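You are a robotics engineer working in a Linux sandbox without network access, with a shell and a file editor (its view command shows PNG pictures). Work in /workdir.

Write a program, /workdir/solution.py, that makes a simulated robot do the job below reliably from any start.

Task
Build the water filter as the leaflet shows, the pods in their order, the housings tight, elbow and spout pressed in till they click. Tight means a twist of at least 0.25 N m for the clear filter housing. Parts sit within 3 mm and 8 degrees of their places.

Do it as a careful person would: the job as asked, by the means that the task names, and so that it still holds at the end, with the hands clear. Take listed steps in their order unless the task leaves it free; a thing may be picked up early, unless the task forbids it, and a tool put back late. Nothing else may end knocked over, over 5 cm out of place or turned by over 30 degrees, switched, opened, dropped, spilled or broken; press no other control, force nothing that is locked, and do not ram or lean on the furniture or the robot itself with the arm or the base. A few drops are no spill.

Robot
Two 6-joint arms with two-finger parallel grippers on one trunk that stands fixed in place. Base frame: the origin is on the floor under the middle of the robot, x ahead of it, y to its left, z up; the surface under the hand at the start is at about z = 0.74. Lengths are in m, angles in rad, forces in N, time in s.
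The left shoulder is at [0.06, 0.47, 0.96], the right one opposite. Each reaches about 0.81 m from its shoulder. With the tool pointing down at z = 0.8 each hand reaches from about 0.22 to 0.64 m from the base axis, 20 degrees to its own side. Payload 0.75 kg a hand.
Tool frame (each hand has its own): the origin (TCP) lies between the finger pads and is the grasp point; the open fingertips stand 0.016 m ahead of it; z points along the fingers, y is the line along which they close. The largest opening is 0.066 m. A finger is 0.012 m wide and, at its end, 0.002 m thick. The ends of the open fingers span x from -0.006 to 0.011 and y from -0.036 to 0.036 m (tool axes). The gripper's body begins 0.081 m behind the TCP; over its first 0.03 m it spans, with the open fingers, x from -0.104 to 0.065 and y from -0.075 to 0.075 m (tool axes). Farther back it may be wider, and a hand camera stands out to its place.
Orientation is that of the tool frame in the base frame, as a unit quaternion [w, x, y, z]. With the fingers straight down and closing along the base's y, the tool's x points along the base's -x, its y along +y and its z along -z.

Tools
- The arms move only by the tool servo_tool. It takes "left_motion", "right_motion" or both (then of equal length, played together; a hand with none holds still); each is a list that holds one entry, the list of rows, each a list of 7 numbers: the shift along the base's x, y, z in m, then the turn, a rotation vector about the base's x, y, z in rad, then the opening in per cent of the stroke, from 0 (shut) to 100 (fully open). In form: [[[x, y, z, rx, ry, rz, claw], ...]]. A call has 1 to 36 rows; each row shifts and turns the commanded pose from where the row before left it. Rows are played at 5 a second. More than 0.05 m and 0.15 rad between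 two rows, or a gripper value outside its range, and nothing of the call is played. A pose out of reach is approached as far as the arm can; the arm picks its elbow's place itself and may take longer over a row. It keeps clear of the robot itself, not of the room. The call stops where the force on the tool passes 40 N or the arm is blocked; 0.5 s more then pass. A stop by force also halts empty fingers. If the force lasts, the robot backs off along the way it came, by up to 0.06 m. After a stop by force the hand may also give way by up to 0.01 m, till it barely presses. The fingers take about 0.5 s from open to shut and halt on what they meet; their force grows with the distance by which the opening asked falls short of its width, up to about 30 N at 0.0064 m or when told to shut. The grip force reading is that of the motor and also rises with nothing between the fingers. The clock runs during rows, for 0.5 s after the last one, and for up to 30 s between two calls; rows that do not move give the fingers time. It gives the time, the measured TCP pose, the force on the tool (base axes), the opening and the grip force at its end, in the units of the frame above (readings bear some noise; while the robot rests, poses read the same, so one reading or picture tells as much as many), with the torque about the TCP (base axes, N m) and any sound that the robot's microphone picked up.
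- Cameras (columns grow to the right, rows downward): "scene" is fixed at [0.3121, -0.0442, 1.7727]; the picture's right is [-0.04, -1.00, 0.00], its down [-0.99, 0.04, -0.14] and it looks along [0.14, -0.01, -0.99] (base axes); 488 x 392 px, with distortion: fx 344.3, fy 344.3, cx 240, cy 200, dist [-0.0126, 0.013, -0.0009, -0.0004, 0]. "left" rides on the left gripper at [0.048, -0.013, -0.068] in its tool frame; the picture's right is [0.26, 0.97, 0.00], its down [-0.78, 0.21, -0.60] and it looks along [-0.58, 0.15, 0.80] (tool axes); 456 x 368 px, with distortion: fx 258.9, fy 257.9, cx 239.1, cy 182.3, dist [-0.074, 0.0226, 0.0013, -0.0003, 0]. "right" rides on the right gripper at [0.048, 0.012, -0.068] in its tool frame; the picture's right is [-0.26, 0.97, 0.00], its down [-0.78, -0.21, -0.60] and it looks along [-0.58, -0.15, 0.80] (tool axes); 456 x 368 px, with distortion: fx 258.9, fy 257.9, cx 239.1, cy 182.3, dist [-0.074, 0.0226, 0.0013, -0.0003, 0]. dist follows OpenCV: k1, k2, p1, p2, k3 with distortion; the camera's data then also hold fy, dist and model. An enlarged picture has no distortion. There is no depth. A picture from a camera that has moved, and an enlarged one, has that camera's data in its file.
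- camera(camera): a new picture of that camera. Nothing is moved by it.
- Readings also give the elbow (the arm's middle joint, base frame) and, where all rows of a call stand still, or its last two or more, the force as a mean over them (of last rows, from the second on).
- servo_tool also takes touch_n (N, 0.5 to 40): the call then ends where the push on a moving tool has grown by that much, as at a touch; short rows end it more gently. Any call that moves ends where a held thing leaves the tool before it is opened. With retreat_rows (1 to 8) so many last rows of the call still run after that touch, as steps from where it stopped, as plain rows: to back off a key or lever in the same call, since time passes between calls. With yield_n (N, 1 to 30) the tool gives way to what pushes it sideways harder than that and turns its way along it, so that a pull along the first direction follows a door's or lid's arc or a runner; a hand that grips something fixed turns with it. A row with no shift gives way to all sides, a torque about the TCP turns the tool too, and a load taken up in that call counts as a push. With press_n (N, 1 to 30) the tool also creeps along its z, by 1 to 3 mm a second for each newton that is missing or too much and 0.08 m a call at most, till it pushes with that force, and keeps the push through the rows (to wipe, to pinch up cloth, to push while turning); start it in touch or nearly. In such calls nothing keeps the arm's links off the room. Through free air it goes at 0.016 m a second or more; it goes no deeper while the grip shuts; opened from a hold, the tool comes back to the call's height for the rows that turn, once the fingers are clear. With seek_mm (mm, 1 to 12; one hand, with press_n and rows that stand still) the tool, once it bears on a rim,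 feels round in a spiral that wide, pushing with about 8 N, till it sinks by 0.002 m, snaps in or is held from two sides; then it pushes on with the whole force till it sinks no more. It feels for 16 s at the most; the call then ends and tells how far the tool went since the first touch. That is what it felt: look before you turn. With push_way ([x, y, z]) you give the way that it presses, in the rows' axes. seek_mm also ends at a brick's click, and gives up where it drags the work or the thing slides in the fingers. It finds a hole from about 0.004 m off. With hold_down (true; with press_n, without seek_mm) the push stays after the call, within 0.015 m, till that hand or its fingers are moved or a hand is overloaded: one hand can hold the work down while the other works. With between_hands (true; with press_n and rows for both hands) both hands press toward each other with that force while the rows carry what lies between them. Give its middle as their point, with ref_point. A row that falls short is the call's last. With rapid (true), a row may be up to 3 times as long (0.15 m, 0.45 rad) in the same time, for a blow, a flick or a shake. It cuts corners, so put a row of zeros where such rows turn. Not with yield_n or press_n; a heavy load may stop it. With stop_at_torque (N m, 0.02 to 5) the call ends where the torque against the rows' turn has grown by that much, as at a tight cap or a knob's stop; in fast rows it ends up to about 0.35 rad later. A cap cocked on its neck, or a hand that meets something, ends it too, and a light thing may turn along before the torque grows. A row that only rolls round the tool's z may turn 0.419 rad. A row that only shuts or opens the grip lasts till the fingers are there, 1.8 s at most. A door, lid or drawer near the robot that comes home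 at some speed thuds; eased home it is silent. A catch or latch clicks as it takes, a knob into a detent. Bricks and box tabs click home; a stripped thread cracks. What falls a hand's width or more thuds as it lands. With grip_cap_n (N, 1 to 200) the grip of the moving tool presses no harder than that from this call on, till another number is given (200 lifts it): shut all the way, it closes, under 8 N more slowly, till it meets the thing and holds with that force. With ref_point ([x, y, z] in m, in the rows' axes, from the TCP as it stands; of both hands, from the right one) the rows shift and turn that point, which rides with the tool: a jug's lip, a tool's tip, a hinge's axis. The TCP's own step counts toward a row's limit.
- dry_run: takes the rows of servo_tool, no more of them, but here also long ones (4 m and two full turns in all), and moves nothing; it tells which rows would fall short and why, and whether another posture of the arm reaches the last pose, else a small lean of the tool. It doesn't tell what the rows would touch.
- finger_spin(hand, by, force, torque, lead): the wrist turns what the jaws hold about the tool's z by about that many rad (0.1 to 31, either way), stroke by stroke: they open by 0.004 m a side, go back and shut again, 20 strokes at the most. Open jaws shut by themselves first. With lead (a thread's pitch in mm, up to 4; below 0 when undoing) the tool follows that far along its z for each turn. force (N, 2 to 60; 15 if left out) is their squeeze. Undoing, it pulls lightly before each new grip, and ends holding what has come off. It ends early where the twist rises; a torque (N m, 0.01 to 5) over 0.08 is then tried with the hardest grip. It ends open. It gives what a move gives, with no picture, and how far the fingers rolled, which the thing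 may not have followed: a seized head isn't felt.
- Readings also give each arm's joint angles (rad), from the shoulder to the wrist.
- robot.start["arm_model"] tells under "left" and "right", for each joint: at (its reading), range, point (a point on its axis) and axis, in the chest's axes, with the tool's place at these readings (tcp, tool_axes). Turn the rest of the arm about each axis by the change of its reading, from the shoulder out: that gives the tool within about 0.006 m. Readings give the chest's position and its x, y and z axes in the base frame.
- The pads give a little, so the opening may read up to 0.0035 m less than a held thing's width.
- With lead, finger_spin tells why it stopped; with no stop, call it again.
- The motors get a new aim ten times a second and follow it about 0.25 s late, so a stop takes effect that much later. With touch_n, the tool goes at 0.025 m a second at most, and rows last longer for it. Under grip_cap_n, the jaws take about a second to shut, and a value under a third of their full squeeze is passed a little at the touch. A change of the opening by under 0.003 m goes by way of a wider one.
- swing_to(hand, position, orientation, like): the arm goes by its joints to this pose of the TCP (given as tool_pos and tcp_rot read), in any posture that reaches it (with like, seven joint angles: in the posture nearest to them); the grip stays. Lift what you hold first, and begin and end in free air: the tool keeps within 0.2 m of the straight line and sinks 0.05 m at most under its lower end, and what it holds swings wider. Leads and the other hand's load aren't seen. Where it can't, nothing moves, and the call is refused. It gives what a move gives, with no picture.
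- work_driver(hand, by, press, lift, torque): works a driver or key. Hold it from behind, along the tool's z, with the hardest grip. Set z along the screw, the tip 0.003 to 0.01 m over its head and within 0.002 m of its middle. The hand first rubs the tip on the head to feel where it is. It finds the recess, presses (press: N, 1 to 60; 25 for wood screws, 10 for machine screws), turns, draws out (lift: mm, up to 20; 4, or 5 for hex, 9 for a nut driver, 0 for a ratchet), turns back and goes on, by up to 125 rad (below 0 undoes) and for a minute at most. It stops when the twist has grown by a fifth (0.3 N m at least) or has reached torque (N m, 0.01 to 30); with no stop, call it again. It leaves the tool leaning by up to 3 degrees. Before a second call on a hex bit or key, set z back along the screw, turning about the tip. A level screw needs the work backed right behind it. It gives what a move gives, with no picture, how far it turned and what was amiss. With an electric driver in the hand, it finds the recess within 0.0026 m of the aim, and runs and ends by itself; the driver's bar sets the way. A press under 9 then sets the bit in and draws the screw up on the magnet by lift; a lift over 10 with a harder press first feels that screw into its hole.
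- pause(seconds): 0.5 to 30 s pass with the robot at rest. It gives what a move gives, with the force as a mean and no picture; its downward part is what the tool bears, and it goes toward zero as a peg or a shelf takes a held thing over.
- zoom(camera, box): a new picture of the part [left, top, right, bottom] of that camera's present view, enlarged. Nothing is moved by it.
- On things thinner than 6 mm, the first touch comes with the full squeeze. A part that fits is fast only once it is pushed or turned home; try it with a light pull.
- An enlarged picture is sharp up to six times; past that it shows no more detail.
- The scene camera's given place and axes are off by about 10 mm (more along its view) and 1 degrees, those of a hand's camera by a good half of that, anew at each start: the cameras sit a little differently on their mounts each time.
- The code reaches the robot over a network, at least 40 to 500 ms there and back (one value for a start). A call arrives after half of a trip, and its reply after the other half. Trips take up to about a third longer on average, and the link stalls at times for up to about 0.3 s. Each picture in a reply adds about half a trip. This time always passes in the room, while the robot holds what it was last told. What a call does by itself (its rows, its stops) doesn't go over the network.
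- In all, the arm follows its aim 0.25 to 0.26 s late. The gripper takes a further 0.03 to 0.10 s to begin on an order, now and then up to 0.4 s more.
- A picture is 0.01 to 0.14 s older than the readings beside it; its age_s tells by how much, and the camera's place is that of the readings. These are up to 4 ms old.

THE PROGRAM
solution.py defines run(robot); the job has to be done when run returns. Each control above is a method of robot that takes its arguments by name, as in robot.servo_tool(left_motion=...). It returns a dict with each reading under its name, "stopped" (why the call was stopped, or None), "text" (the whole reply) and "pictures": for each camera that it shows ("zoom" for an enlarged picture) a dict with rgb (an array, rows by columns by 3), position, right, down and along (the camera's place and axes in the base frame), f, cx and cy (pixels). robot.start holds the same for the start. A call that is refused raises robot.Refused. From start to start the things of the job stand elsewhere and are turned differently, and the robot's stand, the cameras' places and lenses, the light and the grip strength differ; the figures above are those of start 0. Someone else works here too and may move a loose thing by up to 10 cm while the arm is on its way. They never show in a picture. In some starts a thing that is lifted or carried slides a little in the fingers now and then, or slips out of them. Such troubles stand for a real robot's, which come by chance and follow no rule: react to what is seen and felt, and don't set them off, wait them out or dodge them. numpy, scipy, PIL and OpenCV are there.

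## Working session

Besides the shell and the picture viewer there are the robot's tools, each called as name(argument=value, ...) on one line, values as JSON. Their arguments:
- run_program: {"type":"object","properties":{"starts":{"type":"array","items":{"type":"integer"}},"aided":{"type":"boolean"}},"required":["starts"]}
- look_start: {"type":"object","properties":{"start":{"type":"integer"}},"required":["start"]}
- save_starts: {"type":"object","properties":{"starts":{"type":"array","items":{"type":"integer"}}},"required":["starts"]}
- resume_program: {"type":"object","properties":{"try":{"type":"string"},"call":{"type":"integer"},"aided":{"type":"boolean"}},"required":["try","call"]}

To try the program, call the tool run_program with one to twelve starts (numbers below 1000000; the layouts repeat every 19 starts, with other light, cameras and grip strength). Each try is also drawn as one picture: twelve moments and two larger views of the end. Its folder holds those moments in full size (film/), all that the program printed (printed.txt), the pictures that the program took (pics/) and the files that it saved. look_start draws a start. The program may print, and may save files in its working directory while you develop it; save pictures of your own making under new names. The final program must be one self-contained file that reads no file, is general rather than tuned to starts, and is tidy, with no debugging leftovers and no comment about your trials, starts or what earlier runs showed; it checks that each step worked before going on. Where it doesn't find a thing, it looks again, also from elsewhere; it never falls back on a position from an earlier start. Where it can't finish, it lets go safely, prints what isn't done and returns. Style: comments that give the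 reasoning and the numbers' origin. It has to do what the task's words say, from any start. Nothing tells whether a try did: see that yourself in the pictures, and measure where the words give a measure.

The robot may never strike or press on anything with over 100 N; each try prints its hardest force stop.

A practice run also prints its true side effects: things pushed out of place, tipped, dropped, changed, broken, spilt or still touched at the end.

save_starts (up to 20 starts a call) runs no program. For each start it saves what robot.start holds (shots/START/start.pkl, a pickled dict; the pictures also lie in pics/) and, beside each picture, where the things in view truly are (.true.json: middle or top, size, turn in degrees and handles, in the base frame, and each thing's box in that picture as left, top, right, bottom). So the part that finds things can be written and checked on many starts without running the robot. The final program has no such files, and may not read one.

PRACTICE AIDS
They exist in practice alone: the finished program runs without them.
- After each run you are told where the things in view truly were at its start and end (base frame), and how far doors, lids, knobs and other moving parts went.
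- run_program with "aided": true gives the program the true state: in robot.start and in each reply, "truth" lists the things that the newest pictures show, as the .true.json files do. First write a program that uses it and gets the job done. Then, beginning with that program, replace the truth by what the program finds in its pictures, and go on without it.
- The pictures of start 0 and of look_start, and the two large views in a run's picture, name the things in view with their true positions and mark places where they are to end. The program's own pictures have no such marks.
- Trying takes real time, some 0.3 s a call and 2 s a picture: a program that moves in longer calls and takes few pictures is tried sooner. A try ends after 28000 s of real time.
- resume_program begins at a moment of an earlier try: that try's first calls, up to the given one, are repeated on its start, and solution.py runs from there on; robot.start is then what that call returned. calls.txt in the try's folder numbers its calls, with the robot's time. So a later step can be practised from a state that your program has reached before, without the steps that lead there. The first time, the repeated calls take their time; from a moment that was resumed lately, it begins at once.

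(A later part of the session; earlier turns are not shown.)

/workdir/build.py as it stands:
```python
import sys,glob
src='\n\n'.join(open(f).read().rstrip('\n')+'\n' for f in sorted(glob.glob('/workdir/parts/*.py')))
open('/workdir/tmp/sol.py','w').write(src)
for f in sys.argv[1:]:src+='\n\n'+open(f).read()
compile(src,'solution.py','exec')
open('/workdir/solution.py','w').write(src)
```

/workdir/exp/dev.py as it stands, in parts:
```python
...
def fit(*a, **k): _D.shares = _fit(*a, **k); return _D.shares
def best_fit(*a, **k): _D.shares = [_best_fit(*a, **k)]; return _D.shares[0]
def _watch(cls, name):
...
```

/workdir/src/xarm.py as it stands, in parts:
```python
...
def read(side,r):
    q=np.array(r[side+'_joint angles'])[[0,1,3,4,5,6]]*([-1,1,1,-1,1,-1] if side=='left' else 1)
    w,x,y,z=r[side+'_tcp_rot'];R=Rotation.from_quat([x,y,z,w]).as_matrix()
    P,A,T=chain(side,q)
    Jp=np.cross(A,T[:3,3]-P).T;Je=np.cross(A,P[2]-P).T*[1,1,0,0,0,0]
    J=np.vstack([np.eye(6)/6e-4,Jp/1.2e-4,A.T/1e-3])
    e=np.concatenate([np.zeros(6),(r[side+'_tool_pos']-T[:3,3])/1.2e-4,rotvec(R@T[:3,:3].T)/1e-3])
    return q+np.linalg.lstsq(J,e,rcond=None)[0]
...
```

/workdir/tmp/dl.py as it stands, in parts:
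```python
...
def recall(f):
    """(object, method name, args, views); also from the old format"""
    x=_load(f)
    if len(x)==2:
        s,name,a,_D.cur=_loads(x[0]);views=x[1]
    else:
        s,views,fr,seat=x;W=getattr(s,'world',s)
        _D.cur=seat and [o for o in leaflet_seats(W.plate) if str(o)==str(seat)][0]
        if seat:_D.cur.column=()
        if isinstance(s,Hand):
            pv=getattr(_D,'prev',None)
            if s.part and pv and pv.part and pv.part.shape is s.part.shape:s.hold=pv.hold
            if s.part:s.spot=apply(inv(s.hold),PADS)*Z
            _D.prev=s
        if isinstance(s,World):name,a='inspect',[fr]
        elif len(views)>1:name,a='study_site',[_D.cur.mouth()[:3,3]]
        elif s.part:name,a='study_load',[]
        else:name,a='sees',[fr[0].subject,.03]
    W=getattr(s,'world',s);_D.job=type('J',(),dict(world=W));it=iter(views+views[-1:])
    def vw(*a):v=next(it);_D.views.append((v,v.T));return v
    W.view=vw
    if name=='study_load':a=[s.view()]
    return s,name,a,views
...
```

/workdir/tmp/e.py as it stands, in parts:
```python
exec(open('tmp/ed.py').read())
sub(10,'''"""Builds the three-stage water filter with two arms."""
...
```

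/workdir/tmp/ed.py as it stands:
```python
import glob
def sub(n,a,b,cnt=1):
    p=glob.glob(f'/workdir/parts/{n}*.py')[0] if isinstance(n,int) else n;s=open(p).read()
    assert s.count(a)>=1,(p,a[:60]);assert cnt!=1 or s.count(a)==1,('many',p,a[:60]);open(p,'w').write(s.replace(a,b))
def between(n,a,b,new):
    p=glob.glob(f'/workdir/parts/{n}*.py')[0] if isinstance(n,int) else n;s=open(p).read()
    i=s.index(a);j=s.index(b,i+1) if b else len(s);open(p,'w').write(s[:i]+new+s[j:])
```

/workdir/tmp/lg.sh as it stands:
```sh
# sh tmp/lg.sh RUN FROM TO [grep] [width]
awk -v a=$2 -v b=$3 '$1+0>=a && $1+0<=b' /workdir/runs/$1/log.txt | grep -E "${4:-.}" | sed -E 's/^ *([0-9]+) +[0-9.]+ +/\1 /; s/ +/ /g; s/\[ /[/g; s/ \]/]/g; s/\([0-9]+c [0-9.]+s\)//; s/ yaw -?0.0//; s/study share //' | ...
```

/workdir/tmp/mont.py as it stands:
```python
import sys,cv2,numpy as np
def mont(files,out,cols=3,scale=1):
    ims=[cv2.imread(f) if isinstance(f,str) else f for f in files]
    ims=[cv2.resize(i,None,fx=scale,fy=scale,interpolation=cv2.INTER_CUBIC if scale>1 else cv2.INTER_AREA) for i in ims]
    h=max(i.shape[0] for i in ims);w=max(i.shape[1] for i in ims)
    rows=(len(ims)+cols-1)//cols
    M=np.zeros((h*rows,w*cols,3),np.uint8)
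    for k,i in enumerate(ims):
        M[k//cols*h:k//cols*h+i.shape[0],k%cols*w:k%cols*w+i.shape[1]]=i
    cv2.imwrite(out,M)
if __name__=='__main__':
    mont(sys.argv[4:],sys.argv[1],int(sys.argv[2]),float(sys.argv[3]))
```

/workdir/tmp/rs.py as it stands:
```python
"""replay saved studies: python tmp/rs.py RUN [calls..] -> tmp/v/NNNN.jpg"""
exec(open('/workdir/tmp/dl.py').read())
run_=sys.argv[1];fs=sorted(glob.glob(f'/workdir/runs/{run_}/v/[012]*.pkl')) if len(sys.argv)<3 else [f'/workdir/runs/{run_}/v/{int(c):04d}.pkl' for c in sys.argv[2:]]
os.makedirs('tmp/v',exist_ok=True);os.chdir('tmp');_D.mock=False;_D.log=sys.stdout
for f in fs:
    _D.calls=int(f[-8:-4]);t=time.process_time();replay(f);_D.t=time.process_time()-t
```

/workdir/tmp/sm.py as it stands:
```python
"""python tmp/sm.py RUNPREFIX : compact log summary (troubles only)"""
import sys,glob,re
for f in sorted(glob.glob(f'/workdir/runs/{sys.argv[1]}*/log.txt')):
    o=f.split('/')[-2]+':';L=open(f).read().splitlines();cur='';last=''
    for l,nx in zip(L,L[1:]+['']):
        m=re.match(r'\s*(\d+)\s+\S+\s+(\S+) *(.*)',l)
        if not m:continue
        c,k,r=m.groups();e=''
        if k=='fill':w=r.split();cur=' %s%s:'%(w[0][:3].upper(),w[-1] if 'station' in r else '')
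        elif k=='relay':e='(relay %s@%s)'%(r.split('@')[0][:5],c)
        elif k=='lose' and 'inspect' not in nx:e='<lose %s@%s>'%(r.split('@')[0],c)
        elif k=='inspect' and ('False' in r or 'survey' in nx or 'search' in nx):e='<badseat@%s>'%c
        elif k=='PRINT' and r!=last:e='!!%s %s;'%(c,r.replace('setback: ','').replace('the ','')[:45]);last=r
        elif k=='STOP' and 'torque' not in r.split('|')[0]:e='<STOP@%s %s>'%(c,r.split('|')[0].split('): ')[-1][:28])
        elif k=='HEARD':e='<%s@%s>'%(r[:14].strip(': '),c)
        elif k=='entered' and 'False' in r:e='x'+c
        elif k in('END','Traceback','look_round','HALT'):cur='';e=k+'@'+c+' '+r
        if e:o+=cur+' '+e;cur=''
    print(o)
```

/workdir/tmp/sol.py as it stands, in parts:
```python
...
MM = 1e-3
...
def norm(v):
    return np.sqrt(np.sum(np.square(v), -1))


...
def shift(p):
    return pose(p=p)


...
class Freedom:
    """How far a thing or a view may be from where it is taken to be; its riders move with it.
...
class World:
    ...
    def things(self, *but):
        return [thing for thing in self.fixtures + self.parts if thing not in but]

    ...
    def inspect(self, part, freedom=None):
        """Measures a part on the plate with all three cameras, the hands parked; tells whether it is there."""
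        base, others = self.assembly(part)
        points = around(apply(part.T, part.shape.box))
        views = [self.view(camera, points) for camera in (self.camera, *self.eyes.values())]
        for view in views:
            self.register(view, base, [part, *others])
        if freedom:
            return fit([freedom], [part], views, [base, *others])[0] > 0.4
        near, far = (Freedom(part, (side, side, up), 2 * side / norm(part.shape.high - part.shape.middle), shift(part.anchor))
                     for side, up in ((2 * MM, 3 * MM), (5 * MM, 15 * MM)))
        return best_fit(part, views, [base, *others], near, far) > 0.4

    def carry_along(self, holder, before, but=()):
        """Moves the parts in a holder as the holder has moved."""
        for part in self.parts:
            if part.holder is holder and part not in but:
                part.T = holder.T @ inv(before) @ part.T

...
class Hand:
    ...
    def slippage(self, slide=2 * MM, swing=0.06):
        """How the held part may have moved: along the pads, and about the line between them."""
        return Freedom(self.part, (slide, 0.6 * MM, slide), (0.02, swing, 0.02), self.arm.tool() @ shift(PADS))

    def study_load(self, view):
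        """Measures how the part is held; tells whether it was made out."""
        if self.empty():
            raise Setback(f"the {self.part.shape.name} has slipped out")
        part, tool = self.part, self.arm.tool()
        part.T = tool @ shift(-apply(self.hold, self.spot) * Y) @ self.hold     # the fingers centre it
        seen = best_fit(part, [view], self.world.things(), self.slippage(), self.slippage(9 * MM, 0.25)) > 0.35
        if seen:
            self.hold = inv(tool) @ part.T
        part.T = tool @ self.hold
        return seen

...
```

View /workdir/tmp/a.png

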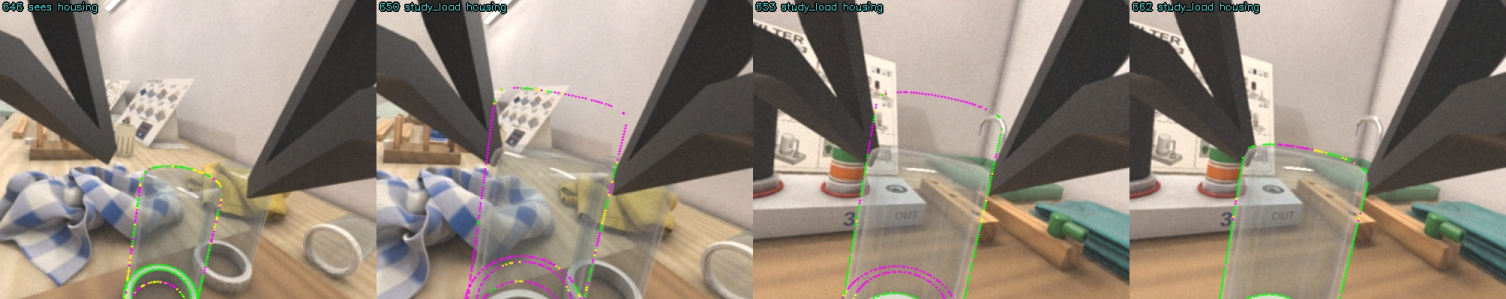

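```bash
cd /workdir && python - <<'E'
exec(open('tmp/ed.py').read())
between(30,"def best_fit(",None,'''def best_fit(thing, views, others, guesses):
    """Fits a thing from each guess, a change of height and a freedom; gives the best share.

    The first guess is the likely one, so the others have to do clearly better.
    """
    start, outcomes = thing.T, []
    for rise, freedom in guesses:
        thing.T = shift(rise * Z) @ start
        share = fit([freedom], [thing], views, others)[0]
        outcomes.append((share - 0.05 * bool(outcomes), share, thing.T))
    _, share, thing.T = max(outcomes, key=lambda outcome: outcome[0])
    return share
''')
sub(70,"        seen = best_fit(part, [view], self.world.things(), self.slippage(), self.slippage(9 * MM, 0.25)) > 0.35\n",
"""        guesses = [(0, self.slippage()), (0, self.slippage(8 * MM, 0.25)), (-18 * MM, self.slippage(6 * MM, 0.15))]
        seen = best_fit(part, [view], self.world.things(), guesses) > 0.35
""")
between(50,"        near, far = (Freedom(part","    def carry_along",'''        size = norm(part.shape.high - part.shape.middle)
        guesses = [(0, Freedom(part, (side, side, up), 2 * side / size, shift(part.anchor)))
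                   for side, up in ((2 * MM, 3 * MM), (5 * MM, 15 * MM))]
        return best_fit(part, views, [base, *others], guesses) > 0.4

''')
E
python build.py; python tmp/rs.py 027_start28 650 653 656 | cut -c1-120; python tmp/rs.py 027_start24 1113 | cut -c1-230;python tmp/rs.py 027_start27 953 | cut -c1-230;python tmp/rs.py 027_start29 929 | cut -c1-230
echo '{"keep":1,"tries":2,"only":"elbow|spout","minutes":16}' > tmp/cfg.json; python build.py exp/dev.py; df -h . | tail -1
```

```text
 650    0.0 study_load True share [0.56] | housing d[  0.8  -0.5 -24.9] r0.2 tilt 0.4 
 653    0.3 study_load True share [0.67] | housing d[-0.3  1.2 -2.5] r0.5 tilt 0.6 
 656    0.2 study_load True share [0.68] | housing d[-0.9  0.8 -0. ] r0.6 tilt 0.9 
1113    0.0 study_load False share [0.18] | elbow d[0. 0. 0.] r0.0 tilt 1.4 
1113    0.0 study_site FAILED share [0.18] | elbow d[0. 0. 0.] r0.0 tilt 1.4 | vs mouth [ 4.8 -1.  19.7] foot [ 4.8 -1.  37.7] yaw 0.6 
the elbow is not as it was taken
 953    0.0 study_load False share [0.26] | elbow d[0. 0. 0.] r0.0 tilt 0.7 
 953    0.0 study_site FAILED share [0.26] | elbow d[0. 0. 0.] r0.0 tilt 0.7 | vs mouth [ -0.3  -1.8 -13.5] foot [-0.1 -1.7  4.5] yaw -0.5 
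the elbow is not as it was taken
 929    0.0 study_load False share [0.21] | elbow d[0. 0. 0.] r0.0 tilt 89.0 
/dev/vda        252G  7.4G   74G  10% /
```

```bash
cd /workdir && python -c "
import cv2,numpy as np
cv2.imwrite('tmp/a.png',cv2.resize(np.hstack([cv2.imread('tmp/v/%04d.jpg'%c) for c in (1113,953,929)]),None,fx=1,fy=1,interpolation=cv2.INTER_AREA))"
```

```text
(no output)
```

View /workdir/tmp/a.png

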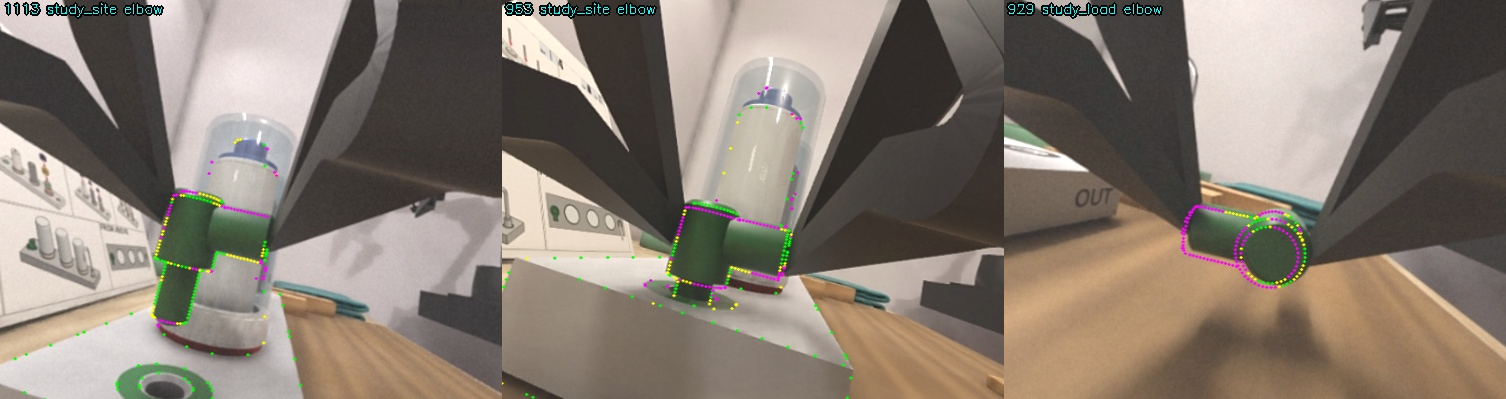

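```bash
cd /workdir && sed -i 's/s.spot=apply(inv(s.hold),PADS)\*Z/s.spot=apply(inv(s.hold),PADS)*Z-.0085*X*(s.part.shape is ELBOW and s.width>.03)/' tmp/dl.py;  python tmp/rs.py 027_start24 1113 | cut -c1-230;python tmp/rs.py 027_start27 953 | cut -c1-230;python tmp/rs.py 027_start29 929 | cut -c1-230; python -c "
import cv2,numpy as np
cv2.imwrite('tmp/a.png',cv2.resize(np.hstack([cv2.imread('tmp/v/%04d.jpg'%c)[160:350,130:340] for c in (1113,953,929)]),None,fx=2,fy=2,interpolation=cv2.INTER_CUBIC))"
```

```text
1113    0.0 study_site  share [0.54 0.37] | elbow d[-0.1  1.7  0.7] r4.0 tilt 3.4 | plate [ 0.  -0.  -0.1  0.1] cam [-0.2 -0.4 -0. ] | vs mouth [ 4.7 -1.3 20.5] foot [ 4.7 -1.3 38.5] yaw 0.4 
 953    0.0 study_site  share [0.52 0.39] | elbow d[-0.1  1.6  1. ] r0.6 tilt 0.8 | plate [0.  0.  0.1 0.7] cam [-0.1  0.   0.2] | vs mouth [ -0.2   0.1 -12.5] foot [-0.1  0.1  5.5] yaw 0.1 
 929    0.0 study_load True share [0.51] | elbow d[-1.5 -0.4  1.5] r1.1 tilt 90.1 
```

View /workdir/tmp/a.png

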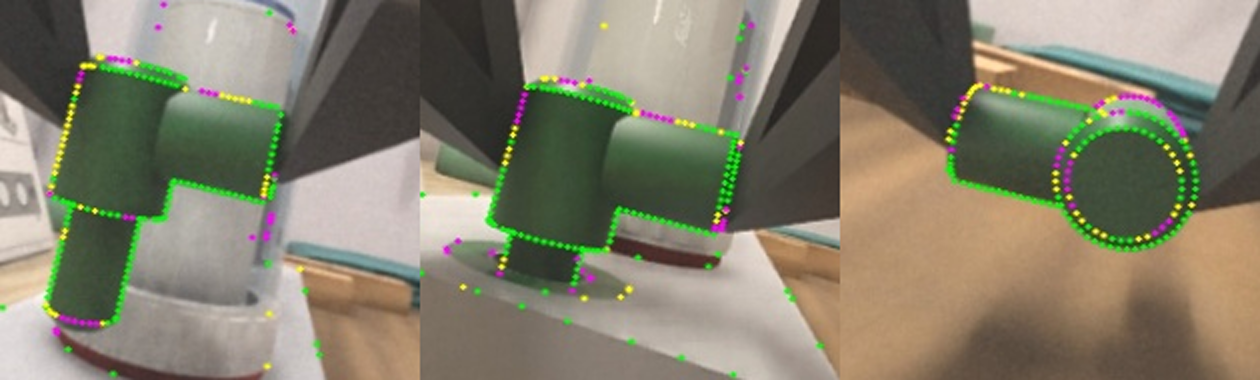

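run_program(starts=[0,1,2,3,4,5,12,17])

```text
start 0: the program ran to its end; ended at 493 s after 325 calls; force stops 0; side effects: none; picture: runs/028_start0/film.png
truly, at the start (base frame, m): red sealing ring middle [0.34, 0.17, 0.762], turned -90.0 degrees; steel core tube middle [0.48, -0.265, 0.809], turned -90.0 degrees; blue end cap middle [0.408, 0.05, 0.76], turned -2.0 degrees; red sealing ring middle [0.34, 0.08, 0.762], turned -90.0 degrees; steel core tube middle [0.533, -0.265, 0.809], turned -90.0 degrees; blue end cap middle [0.661, -0.091, 0.748], turned 107.0 degrees; red sealing ring middle [0.34, -0.01, 0.762], turned -90.0 degrees; steel core tube middle [0.586, -0.265, 0.809], turned -90.0 degrees; blue end cap middle [0.422, 0.187, 0.76], turned -47.0 degrees; white cartridge middle [0.454, -0.207, 0.792], turned -115.0 degrees; black cartridge middle [0.651, -0.282, 0.78], turned -22.0 degrees; orange mineral pod middle [0.415, -0.039, 0.762], turned -53.0 degrees; green mineral pod middle [0.411, -0.136, 0.762], turned 149.0 degrees; yellow mineral pod middle [0.401, -0.272, 0.762], turned 3.0 degrees; purple mineral pod middle [0.32, -0.266, 0.762], turned -38.0 degrees; clear filter housing middle [0.709, 0.08, 0.796], turned -21.0 degrees
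truly, at the end (base frame, m): red sealing ring middle [0.34, 0.17, 0.762], turned -90.0 degrees; steel core tube middle [0.48, -0.265, 0.809], turned -90.0 degrees; blue end cap middle [0.408, 0.05, 0.76], turned -2.0 degrees; red sealing ring middle [0.34, 0.08, 0.762], turned -90.0 degrees; steel core tube middle [0.535, -0.268, 0.81], turned -92.0 degrees; blue end cap middle [0.661, -0.091, 0.748], turned 107.0 degrees; red sealing ring middle [0.34, -0.01, 0.762], turned -90.0 degrees; steel core tube middle [0.586, -0.265, 0.809], turned -90.0 degrees; blue end cap middle [0.422, 0.187, 0.76], turned -47.0 degrees; white cartridge middle [0.454, -0.207, 0.792], turned -115.0 degrees; black cartridge middle [0.651, -0.282, 0.78], turned -22.0 degrees; orange mineral pod middle [0.415, -0.039, 0.762], turned -53.0 degrees; green mineral pod middle [0.411, -0.136, 0.762], turned 149.0 degrees; yellow mineral pod middle [0.401, -0.272, 0.762], turned 3.0 degrees; purple mineral pod middle [0.32, -0.266, 0.762], turned -38.0 degrees; clear filter housing middle [0.709, 0.08, 0.796], turned -21.0 degrees
not done: ring at station 1, ring at station 2, ring at station 3, tube at station 1, tube at station 2, tube at station 3, white cartridge at station 1, black cartridge at station 2, orange pod at station 3, green pod at station 3, yellow pod at station 3, purple pod at station 3, cap at station 1, cap at station 2, cap at station 3, housing at station 2, housing at station 1, housing at station 3, spout

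start 1: the program ran to its end; ended at 400 s after 227 calls; force stops 0; side effects: none; picture: runs/028_start1/film.png
truly, at the start (base frame, m): red sealing ring middle [0.34, 0.17, 0.762], turned -90.0 degrees; steel core tube middle [0.48, -0.265, 0.809], turned -90.0 degrees; blue end cap middle [0.631, -0.157, 0.758], turned -14.0 degrees; red sealing ring middle [0.34, 0.08, 0.762], turned -90.0 degrees; steel core tube middle [0.533, -0.265, 0.809], turned -90.0 degrees; blue end cap middle [0.648, 0.119, 0.748], turned -74.0 degrees; red sealing ring middle [0.34, -0.01, 0.762], turned -90.0 degrees; steel core tube middle [0.586, -0.265, 0.809], turned -90.0 degrees; blue end cap middle [0.404, 0.101, 0.76], turned 18.0 degrees; white cartridge middle [0.683, -0.291, 0.78], turned -111.0 degrees; black cartridge middle [0.654, -0.096, 0.78], turned -83.0 degrees; orange mineral pod middle [0.369, -0.245, 0.762], turned -179.0 degrees; green mineral pod middle [0.479, 0.185, 0.762], turned 73.0 degrees; yellow mineral pod middle [0.305, -0.209, 0.762], turned -165.0 degrees; purple mineral pod middle [0.27, -0.099, 0.75], turned -134.0 degrees; clear filter housing middle [0.679, 0.2, 0.796], turned 129.0 degrees
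truly, at the end (base frame, m): red sealing ring middle [0.34, 0.17, 0.762], turned -90.0 degrees; steel core tube middle [0.48, -0.265, 0.809], turned -90.0 degrees; blue end cap middle [0.632, -0.157, 0.758], turned -14.0 degrees; red sealing ring middle [0.34, 0.08, 0.762], turned -90.0 degrees; steel core tube middle [0.537, -0.261, 0.81], turned -90.0 degrees; blue end cap middle [0.648, 0.119, 0.748], turned -74.0 degrees; red sealing ring middle [0.34, -0.01, 0.762], turned -90.0 degrees; steel core tube middle [0.586, -0.265, 0.809], turned -90.0 degrees; blue end cap middle [0.404, 0.101, 0.76], turned 18.0 degrees; white cartridge middle [0.683, -0.291, 0.78], turned -111.0 degrees; black cartridge middle [0.654, -0.096, 0.78], turned -83.0 degrees; orange mineral pod middle [0.369, -0.245, 0.762], turned -179.0 degrees; green mineral pod middle [0.479, 0.185, 0.762], turned 73.0 degrees; yellow mineral pod middle [0.305, -0.209, 0.762], turned -165.0 degrees; purple mineral pod middle [0.27, -0.099, 0.75], turned -134.0 degrees; clear filter housing middle [0.679, 0.2, 0.796], turned 129.0 degrees
not done: ring at station 1, ring at station 2, ring at station 3, tube at station 1, tube at station 2, tube at station 3, white cartridge at station 1, black cartridge at station 2, orange pod at station 3, green pod at station 3, yellow pod at station 3, purple pod at station 3, cap at station 1, cap at station 2, cap at station 3, housing at station 2, housing at station 1, housing at station 3, spout

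start 2: the program ran to its end; ended at 531 s after 297 calls; force stops 0; side effects: none; picture: runs/028_start2/film.png
truly, at the start (base frame, m): red sealing ring middle [0.34, 0.17, 0.762], turned -90.0 degrees; steel core tube middle [0.48, -0.265, 0.809], turned -90.0 degrees; blue end cap middle [0.411, 0.146, 0.76], turned 134.0 degrees; red sealing ring middle [0.34, 0.08, 0.762], turned -90.0 degrees; steel core tube middle [0.533, -0.265, 0.809], turned -90.0 degrees; blue end cap middle [0.589, 0.182, 0.76], turned -12.0 degrees; red sealing ring middle [0.34, -0.01, 0.762], turned -90.0 degrees; steel core tube middle [0.586, -0.265, 0.809], turned -90.0 degrees; blue end cap middle [0.419, -0.117, 0.76], turned -139.0 degrees; white cartridge middle [0.683, -0.258, 0.759], turned 92.0 degrees; black cartridge middle [0.691, -0.173, 0.76], turned 90.0 degrees; orange mineral pod middle [0.278, -0.189, 0.757], turned 35.0 degrees; green mineral pod middle [0.278, -0.094, 0.757], turned 102.0 degrees; yellow mineral pod middle [0.361, -0.237, 0.762], turned 42.0 degrees; purple mineral pod middle [0.432, -0.261, 0.762], turned -9.0 degrees; clear filter housing middle [0.471, 0.247, 0.808], turned 1.0 degrees
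truly, at the end (base frame, m): red sealing ring middle [0.34, 0.17, 0.762], turned -90.0 degrees; steel core tube middle [0.484, -0.269, 0.81], turned -115.0 degrees; blue end cap middle [0.411, 0.146, 0.76], turned 134.0 degrees; red sealing ring middle [0.34, 0.08, 0.762], turned -90.0 degrees; steel core tube middle [0.534, -0.265, 0.809], turned -90.0 degrees; blue end cap middle [0.589, 0.182, 0.76], turned -12.0 degrees; red sealing ring middle [0.34, -0.01, 0.762], turned -90.0 degrees; steel core tube middle [0.587, -0.265, 0.809], turned -90.0 degrees; blue end cap middle [0.419, -0.117, 0.76], turned -139.0 degrees; white cartridge middle [0.683, -0.258, 0.759], turned 92.0 degrees; black cartridge middle [0.691, -0.173, 0.76], turned 90.0 degrees; orange mineral pod middle [0.278, -0.189, 0.757], turned 35.0 degrees; green mineral pod middle [0.278, -0.094, 0.757], turned 102.0 degrees; yellow mineral pod middle [0.361, -0.237, 0.762], turned 42.0 degrees; purple mineral pod middle [0.432, -0.261, 0.762], turned -9.0 degrees; clear filter housing middle [0.471, 0.247, 0.808], turned 1.0 degrees
not done: ring at station 1, ring at station 2, ring at station 3, tube at station 1, tube at station 2, tube at station 3, white cartridge at station 1, black cartridge at station 2, orange pod at station 3, green pod at station 3, yellow pod at station 3, purple pod at station 3, cap at station 1, cap at station 2, cap at station 3, housing at station 2, housing at station 1, housing at station 3, spout

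start 3: the program ran to its end; ended at 368 s after 221 calls; force stops 0; side effects: none; picture: runs/028_start3/film.png
truly, at the start (base frame, m): red sealing ring middle [0.34, 0.17, 0.762], turned -90.0 degrees; steel core tube middle [0.48, -0.265, 0.809], turned -90.0 degrees; blue end cap middle [0.332, 0.26, 0.76], turned 129.0 degrees; red sealing ring middle [0.34, 0.08, 0.762], turned -90.0 degrees; steel core tube middle [0.533, -0.265, 0.809], turned -90.0 degrees; blue end cap middle [0.585, 0.196, 0.76], turned -10.0 degrees; red sealing ring middle [0.34, -0.01, 0.762], turned -90.0 degrees; steel core tube middle [0.586, -0.265, 0.809], turned -90.0 degrees; blue end cap middle [0.268, -0.039, 0.748], turned 31.0 degrees; white cartridge middle [0.401, -0.272, 0.792], turned -18.0 degrees; black cartridge middle [0.661, -0.102, 0.78], turned 137.0 degrees; orange mineral pod middle [0.355, -0.078, 0.762], turned -158.0 degrees; green mineral pod middle [0.46, -0.161, 0.762], turned -116.0 degrees; yellow mineral pod middle [0.279, -0.305, 0.757], turned -107.0 degrees; purple mineral pod middle [0.456, -0.037, 0.762], turned -95.0 degrees; clear filter housing middle [0.533, 0.285, 0.808], turned -103.0 degrees
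truly, at the end (base frame, m): red sealing ring middle [0.34, 0.17, 0.762], turned -90.0 degrees; steel core tube middle [0.48, -0.265, 0.809], turned -90.0 degrees; blue end cap middle [0.332, 0.26, 0.76], turned 129.0 degrees; red sealing ring middle [0.34, 0.08, 0.762], turned -90.0 degrees; steel core tube middle [0.536, -0.262, 0.81], turned -90.0 degrees; blue end cap middle [0.585, 0.196, 0.76], turned -10.0 degrees; red sealing ring middle [0.34, -0.01, 0.762], turned -90.0 degrees; steel core tube middle [0.586, -0.265, 0.809], turned -90.0 degrees; blue end cap middle [0.268, -0.039, 0.748], turned 31.0 degrees; white cartridge middle [0.401, -0.272, 0.792], turned -18.0 degrees; black cartridge middle [0.661, -0.102, 0.78], turned 137.0 degrees; orange mineral pod middle [0.355, -0.078, 0.762], turned -158.0 degrees; green mineral pod middle [0.46, -0.161, 0.762], turned -116.0 degrees; yellow mineral pod middle [0.279, -0.305, 0.757], turned -107.0 degrees; purple mineral pod middle [0.456, -0.037, 0.762], turned -95.0 degrees; clear filter housing middle [0.533, 0.285, 0.808], turned -103.0 degrees
not done: ring at station 1, ring at station 2, ring at station 3, tube at station 1, tube at station 2, tube at station 3, white cartridge at station 1, black cartridge at station 2, orange pod at station 3, green pod at station 3, yellow pod at station 3, purple pod at station 3, cap at station 1, cap at station 2, cap at station 3, housing at station 2, housing at station 1, housing at station 3, spout

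start 4: the program ran to its end; ended at 117 s after 69 calls; force stops 0; side effects: none; picture: runs/028_start4/film.png
truly, at the start (base frame, m): red sealing ring middle [0.39, 0.12, 0.762], turned -90.0 degrees; steel core tube middle [0.53, -0.315, 0.809], turned -90.0 degrees; blue end cap middle [0.318, 0.151, 0.748], turned 11.0 degrees; red sealing ring middle [0.39, 0.03, 0.762], turned -90.0 degrees; steel core tube middle [0.583, -0.315, 0.809], turned -90.0 degrees; blue end cap middle [0.321, -0.018, 0.754], turned -92.0 degrees; red sealing ring middle [0.39, -0.06, 0.762], turned -90.0 degrees; steel core tube middle [0.636, -0.315, 0.809], turned -90.0 degrees; blue end cap middle [0.41, -0.222, 0.76], turned 108.0 degrees; white cartridge middle [0.716, -0.362, 0.78], turned 136.0 degrees; black cartridge middle [0.492, -0.132, 0.792], turned 113.0 degrees; orange mineral pod middle [0.357, -0.159, 0.762], turned 35.0 degrees; green mineral pod middle [0.32, -0.237, 0.755], turned -51.0 degrees; yellow mineral pod middle [0.376, -0.362, 0.762], turned 56.0 degrees; purple mineral pod middle [0.722, -0.301, 0.75], turned -95.0 degrees; clear filter housing middle [0.737, 0.15, 0.802], turned 167.0 degrees
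truly, at the end (base frame, m): red sealing ring middle [0.39, 0.12, 0.762], turned -90.0 degrees; steel core tube middle [0.53, -0.315, 0.809], turned -90.0 degrees; blue end cap middle [0.318, 0.151, 0.748], turned 11.0 degrees; red sealing ring middle [0.39, 0.03, 0.762], turned -90.0 degrees; steel core tube middle [0.583, -0.315, 0.809], turned -90.0 degrees; blue end cap middle [0.321, -0.018, 0.754], turned -92.0 degrees; red sealing ring middle [0.39, -0.06, 0.762], turned -90.0 degrees; steel core tube middle [0.636, -0.315, 0.809], turned -90.0 degrees; blue end cap middle [0.41, -0.222, 0.76], turned 108.0 degrees; white cartridge middle [0.716, -0.362, 0.78], turned 136.0 degrees; black cartridge middle [0.492, -0.132, 0.792], turned 113.0 degrees; orange mineral pod middle [0.357, -0.159, 0.762], turned 35.0 degrees; green mineral pod middle [0.32, -0.237, 0.755], turned -51.0 degrees; yellow mineral pod middle [0.376, -0.362, 0.762], turned 56.0 degrees; purple mineral pod middle [0.722, -0.301, 0.75], turned -95.0 degrees; clear filter housing middle [0.737, 0.15, 0.802], turned 167.0 degrees
not done: ring at station 1, ring at station 2, ring at station 3, tube at station 1, tube at station 2, tube at station 3, white cartridge at station 1, black cartridge at station 2, orange pod at station 3, green pod at station 3, yellow pod at station 3, purple pod at station 3, cap at station 1, cap at station 2, cap at station 3, housing at station 2, housing at station 1, housing at station 3, elbow, spout

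start 5: the program ran to its end; ended at 106 s after 69 calls; force stops 0; side effects: none; picture: runs/028_start5/film.png
truly, at the start (base frame, m): red sealing ring middle [0.39, 0.17, 0.762], turned -90.0 degrees; steel core tube middle [0.53, -0.265, 0.809], turned -90.0 degrees; blue end cap middle [0.59, 0.261, 0.76], turned -114.0 degrees; red sealing ring middle [0.39, 0.08, 0.762], turned -90.0 degrees; steel core tube middle [0.583, -0.265, 0.809], turned -90.0 degrees; blue end cap middle [0.427, -0.197, 0.76], turned -170.0 degrees; red sealing ring middle [0.39, -0.01, 0.762], turned -90.0 degrees; steel core tube middle [0.636, -0.265, 0.809], turned -90.0 degrees; blue end cap middle [0.414, 0.253, 0.76], turned -26.0 degrees; white cartridge middle [0.379, -0.311, 0.792], turned -110.0 degrees; black cartridge middle [0.462, -0.064, 0.792], turned 61.0 degrees; orange mineral pod middle [0.319, -0.098, 0.75], turned 170.0 degrees; green mineral pod middle [0.457, -0.136, 0.762], turned 116.0 degrees; yellow mineral pod middle [0.457, -0.269, 0.762], turned -4.0 degrees; purple mineral pod middle [0.33, -0.242, 0.758], turned -148.0 degrees; clear filter housing middle [0.743, 0.282, 0.769], turned -88.0 degrees
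truly, at the end (base frame, m): red sealing ring middle [0.39, 0.17, 0.762], turned -90.0 degrees; steel core tube middle [0.53, -0.265, 0.809], turned -90.0 degrees; blue end cap middle [0.59, 0.261, 0.76], turned -114.0 degrees; red sealing ring middle [0.39, 0.08, 0.762], turned -90.0 degrees; steel core tube middle [0.583, -0.265, 0.809], turned -90.0 degrees; blue end cap middle [0.427, -0.197, 0.76], turned -170.0 degrees; red sealing ring middle [0.39, -0.01, 0.762], turned -90.0 degrees; steel core tube middle [0.636, -0.265, 0.809], turned -90.0 degrees; blue end cap middle [0.414, 0.253, 0.76], turned -26.0 degrees; white cartridge middle [0.379, -0.311, 0.792], turned -110.0 degrees; black cartridge middle [0.462, -0.064, 0.792], turned 61.0 degrees; orange mineral pod middle [0.319, -0.098, 0.75], turned 170.0 degrees; green mineral pod middle [0.457, -0.136, 0.762], turned 116.0 degrees; yellow mineral pod middle [0.457, -0.269, 0.762], turned -4.0 degrees; purple mineral pod middle [0.33, -0.242, 0.758], turned -148.0 degrees; clear filter housing middle [0.743, 0.282, 0.769], turned -88.0 degrees
not done: ring at station 1, ring at station 2, ring at station 3, tube at station 1, tube at station 2, tube at station 3, white cartridge at station 1, black cartridge at station 2, orange pod at station 3, green pod at station 3, yellow pod at station 3, purple pod at station 3, cap at station 1, cap at station 2, cap at station 3, housing at station 2, housing at station 1, housing at station 3, elbow, spout

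start 12: the program ran to its end; ended at 457 s after 283 calls; force stops 0; side effects: none; picture: runs/028_start12/film.png
truly, at the start (base frame, m): red sealing ring middle [0.34, 0.12, 0.762], turned -90.0 degrees; steel core tube middle [0.48, -0.315, 0.809], turned -90.0 degrees; red sealing ring middle [0.34, 0.03, 0.762], turned -90.0 degrees; steel core tube middle [0.533, -0.315, 0.809], turned -90.0 degrees; blue end cap middle [0.275, -0.018, 0.754], turned 83.0 degrees; red sealing ring middle [0.34, -0.06, 0.762], turned -90.0 degrees; steel core tube middle [0.586, -0.315, 0.809], turned -90.0 degrees; blue end cap middle [0.272, -0.138, 0.748], turned -60.0 degrees; white cartridge middle [0.696, -0.391, 0.759], turned -88.0 degrees; black cartridge middle [0.426, 0.035, 0.792], turned -6.0 degrees; orange mineral pod middle [0.282, -0.374, 0.759], turned 102.0 degrees; green mineral pod middle [0.439, 0.102, 0.762], turned -86.0 degrees; yellow mineral pod middle [0.402, -0.312, 0.762], turned 146.0 degrees; purple mineral pod middle [0.367, -0.192, 0.762], turned 89.0 degrees; clear filter housing middle [0.709, 0.2, 0.768], turned -83.0 degrees; clear filter housing middle [0.42, -0.109, 0.808], turned 115.0 degrees
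truly, at the end (base frame, m): red sealing ring middle [0.34, 0.12, 0.762], turned -90.0 degrees; steel core tube middle [0.48, -0.315, 0.809], turned -90.0 degrees; blue end cap middle [0.477, 0.227, 0.76], turned -126.0 degrees; red sealing ring middle [0.34, 0.03, 0.762], turned -90.0 degrees; steel core tube middle [0.536, -0.317, 0.81], turned -84.0 degrees; blue end cap middle [0.275, -0.018, 0.754], turned 83.0 degrees; red sealing ring middle [0.34, -0.06, 0.762], turned -90.0 degrees; steel core tube middle [0.586, -0.315, 0.809], turned -90.0 degrees; blue end cap middle [0.272, -0.138, 0.748], turned -60.0 degrees; white cartridge middle [0.696, -0.391, 0.759], turned -88.0 degrees; black cartridge middle [0.426, 0.035, 0.792], turned -6.0 degrees; orange mineral pod middle [0.282, -0.374, 0.759], turned 102.0 degrees; green mineral pod middle [0.439, 0.102, 0.762], turned -86.0 degrees; yellow mineral pod middle [0.402, -0.312, 0.762], turned 146.0 degrees; purple mineral pod middle [0.367, -0.192, 0.762], turned 89.0 degrees; clear filter housing middle [0.709, 0.2, 0.768], turned -83.0 degrees
not done: ring at station 1, ring at station 2, ring at station 3, tube at station 1, tube at station 2, tube at station 3, white cartridge at station 1, black cartridge at station 2, orange pod at station 3, green pod at station 3, yellow pod at station 3, purple pod at station 3, cap at station 1, cap at station 2, cap at station 3, housing at station 2, housing at station 1, housing at station 3, spout

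start 17: the program ran to its end; ended at 264 s after 140 calls; force stops 0; side effects: none; picture: runs/028_start17/film.png
truly, at the start (base frame, m): red sealing ring middle [0.34, 0.07, 0.762], turned -90.0 degrees; steel core tube middle [0.48, -0.365, 0.809], turned -90.0 degrees; blue end cap middle [0.296, -0.21, 0.76], turned 41.0 degrees; red sealing ring middle [0.34, -0.02, 0.762], turned -90.0 degrees; steel core tube middle [0.533, -0.365, 0.809], turned -90.0 degrees; blue end cap middle [0.652, 0.141, 0.748], turned 87.0 degrees; red sealing ring middle [0.34, -0.11, 0.762], turned -90.0 degrees; steel core tube middle [0.586, -0.365, 0.809], turned -90.0 degrees; blue end cap middle [0.645, -0.17, 0.748], turned 27.0 degrees; white cartridge middle [0.667, -0.254, 0.759], turned 87.0 degrees; black cartridge middle [0.674, -0.106, 0.759], turned -94.0 degrees; orange mineral pod middle [0.431, -0.285, 0.762], turned 16.0 degrees; green mineral pod middle [0.38, -0.207, 0.762], turned 179.0 degrees; yellow mineral pod middle [0.281, -0.348, 0.758], turned 165.0 degrees; purple mineral pod middle [0.428, -0.347, 0.762], turned 161.0 degrees; clear filter housing middle [0.429, -0.013, 0.808], turned -131.0 degrees
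truly, at the end (base frame, m): red sealing ring middle [0.34, 0.07, 0.762], turned -90.0 degrees; steel core tube middle [0.48, -0.365, 0.809], turned -90.0 degrees; blue end cap middle [0.296, -0.21, 0.76], turned 42.0 degrees; red sealing ring middle [0.34, -0.02, 0.762], turned -90.0 degrees; steel core tube middle [0.533, -0.365, 0.809], turned -90.0 degrees; blue end cap middle [0.652, 0.141, 0.748], turned 87.0 degrees; red sealing ring middle [0.34, -0.11, 0.762], turned -90.0 degrees; steel core tube middle [0.586, -0.365, 0.809], turned -90.0 degrees; blue end cap middle [0.645, -0.17, 0.748], turned 27.0 degrees; white cartridge middle [0.667, -0.254, 0.759], turned 87.0 degrees; black cartridge middle [0.674, -0.106, 0.759], turned -94.0 degrees; orange mineral pod middle [0.431, -0.285, 0.762], turned 16.0 degrees; green mineral pod middle [0.38, -0.207, 0.762], turned 180.0 degrees; yellow mineral pod middle [0.281, -0.348, 0.758], turned 165.0 degrees; purple mineral pod middle [0.428, -0.347, 0.762], turned 161.0 degrees; clear filter housing middle [0.429, -0.013, 0.808], turned -131.0 degrees
not done: ring at station 1, ring at station 2, ring at station 3, tube at station 1, tube at station 2, tube at station 3, white cartridge at station 1, black cartridge at station 2, orange pod at station 3, green pod at station 3, yellow pod at station 3, purple pod at station 3, cap at station 1, cap at station 2, cap at station 3, housing at station 2, housing at station 1, housing at station 3, elbow, spout
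```

```bash
cd /workdir; python tmp/sm.py 028; sh tmp/lg.sh 028_start3 69 230 'relay|insert|press|HEARD|PRINT|twist|inspect|stroke|plan' 215
```

```text
028_start0: ELB: (relay elbow@64) <lose elbow@83> <snap@180> SPO: !!308 spout has not clicked home; SPO: !!325 there is no room to turn spout; !!325 not done: ring at station 1, ring at station ; END@325 1 seats; real 848s cpu 98s
028_start1: ELB: (relay elbow@64) <lose elbow@80> <snap@166> SPO: !!219 out of reach; SPO: !!227 there is no room to turn spout; !!227 not done: ring at station 1, ring at station ; END@227 1 seats; real 657s cpu 99s
028_start12: ELB: (relay elbow@66) <lose elbow@83> <snap@160> SPO: !!280 there is no room to turn spout; SPO: !!283 not done: ring at station 1, ring at station ; END@283 1 seats; real 757s cpu 99s
028_start17: ELB: (relay elbow@66) <lose elbow@83> !!137 there is no room to turn elbow; ELB: !!140 not done: ring at station 1, ring at station ; END@140 0 seats; real 400s cpu 58s
028_start2: ELB: (relay elbow@64) <lose elbow@83> x126 <snap@187> SPO: <snap@257> <pop@258> !!294 there is no room to turn spout; SPO: !!297 not done: ring at station 1, ring at station ; END@297 1 seats; real 865s cpu 93s
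028_start3: ELB: (relay elbow@64) <lose elbow@78> <snap@135> <pop@136> <snap@155> SPO: !!218 there is no room to turn spout; SPO: !!221 not done: ring at station 1, ring at station ; END@221 1 seats; real 618s cpu 90s
028_start4: ELB: !!65 no elbow is within reach; ELB: !!69 not done: ring at station 1, ring at station ; END@69 0 seats; real 200s cpu 45s
028_start5: ELB: !!65 no elbow is within reach; ELB: !!69 not done: ring at station 1, ring at station ; END@69 0 seats; real 195s cpu 45s
95 plan -> left c15.4 [elbow@[351. -184. 763.] t92 c3.1 hd-60 tl42 q[-1.2 1.1 0.9 0.2 0.4 -0.3]] [elbow@[544. 134. 788.] t0 c12.3 hd-10 tl50 q[-0.8 0.7 1.7 1.6 0.4 1.1]] True 
107 insert L elbow -1.745
127 inspect True share [0.62] | elbow d[-0.8 0.5 -2.3] r1.0 tilt 1.1 | vs mouth [-0.8 -0.1 -16.9] foot [-0.8 0. 1.1] yaw -102.0 
127 stroke -> left c5.6 [elbow@[544. 136. 786.] t0 c1.3 hd-112 tl30 q[-0.5 1. 0.8 -0.5 1.3 1.7]] [elbow@[534. 130. 787.] t0 c1.5 hd-27 tl30 q[-0.7 0.7 1.4 0.2 0.4 -0.3]] 1.483 
135 HEARD : snap
136 HEARD : pop
136 twist -> 85 off [1.1 -0.3 2.2] 0.2deg Mz -0.07 F [-4.8 5.6 1.3] 
142 inspect True share [0.6] | elbow d[-0.9 1.1 -2.6] r0.9 tilt 0.6 | vs mouth [-0.2 0.2 -16.9] foot [-0.2 0.2 1.1] yaw -18.0 
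142 stroke -> left c4.1 [elbow@[534. 129. 787.] t0 c2.1 hd-108 tl25 q[-0.5 1. 0.9 -0.5 1.2 1.6]] [elbow@[534. 127. 787.] t0 c2.0 hd-90 tl25 q[-0.5 0.9 1.1 -0.5 1. 1.3]] 0.315 
151 twist -> 18 off [1.4 -1.1 0.4] 0.4deg Mz -0.07 F [9.5 -4.9 -2.8] 
154 press L
155 HEARD : snap
158 press -> ['snap', 'pop', 'snap'] 
162 inspect True share [0.59] | elbow d[1.5 -0.7 -0.1] r0.6 tilt 0.6 | vs mouth [0.1 0.3 -18.] foot [0.1 0.4 -0.] yaw -2.1 
167 plan -> right c16.1 [spout@[550. -335. 833.] t0 c2.2 hd79 tl40 q[0. 0.7 1.7 0.9 0.9 -2.]] [spout@[558. -200. 841.] t0 c13.9 hd20 tl40 q[0.6 0.6 1.7 -0.9 0.2 1.1]] True 
180 insert R spout 2.094
202 inspect True share [0.68] | spout d[1.7 0.3 -1.1] r2.1 tilt 2.8 | vs mouth [-0.1 0.8 -17.] foot [-0.1 0.7 1.] yaw 111.4 
202 stroke -> right c46.1 [spout@[553. -203. 839.] t0 c35.2 hd42 tl40 q[0.5 0.6 1.7 0.9 0.2 -1.1]] [spout@[545. -204. 839.] t0 c10.8 hd23 tl40 q[0.6 0.6 1.7 -0.8 0.2 0.9]] -0.324 
210 twist -> -19 off [-0.1 -0.3 1.1] 0.8deg Mz 0.08 F [-4.5 -3.8 2.9] 
218 inspect True share [0.67] | spout d[0.4 -0.9 -0.1] r1.6 tilt 2.8 | vs mouth [-0.4 0.8 -16.5] foot [-0.4 0.7 1.5] yaw 89.9 
218 PRINT setback: there is no room to turn the spout
221 inspect True share [0.68] | spout d[-0. -0.6 0.4] r1.9 tilt 2.2 | vs mouth [-0.4 0.4 -16.6] foot [-0.4 0.3 1.4] yaw 89.6 
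221 PRINT setback: there is no room to turn the spout
221 PRINT not done: ring at station 1, ring at station 2, ring at station 3, tube at station 1, tube at station 2, tube at station 3, white cartridge at station 1, black cartridge at station 2, orange pod at station
```

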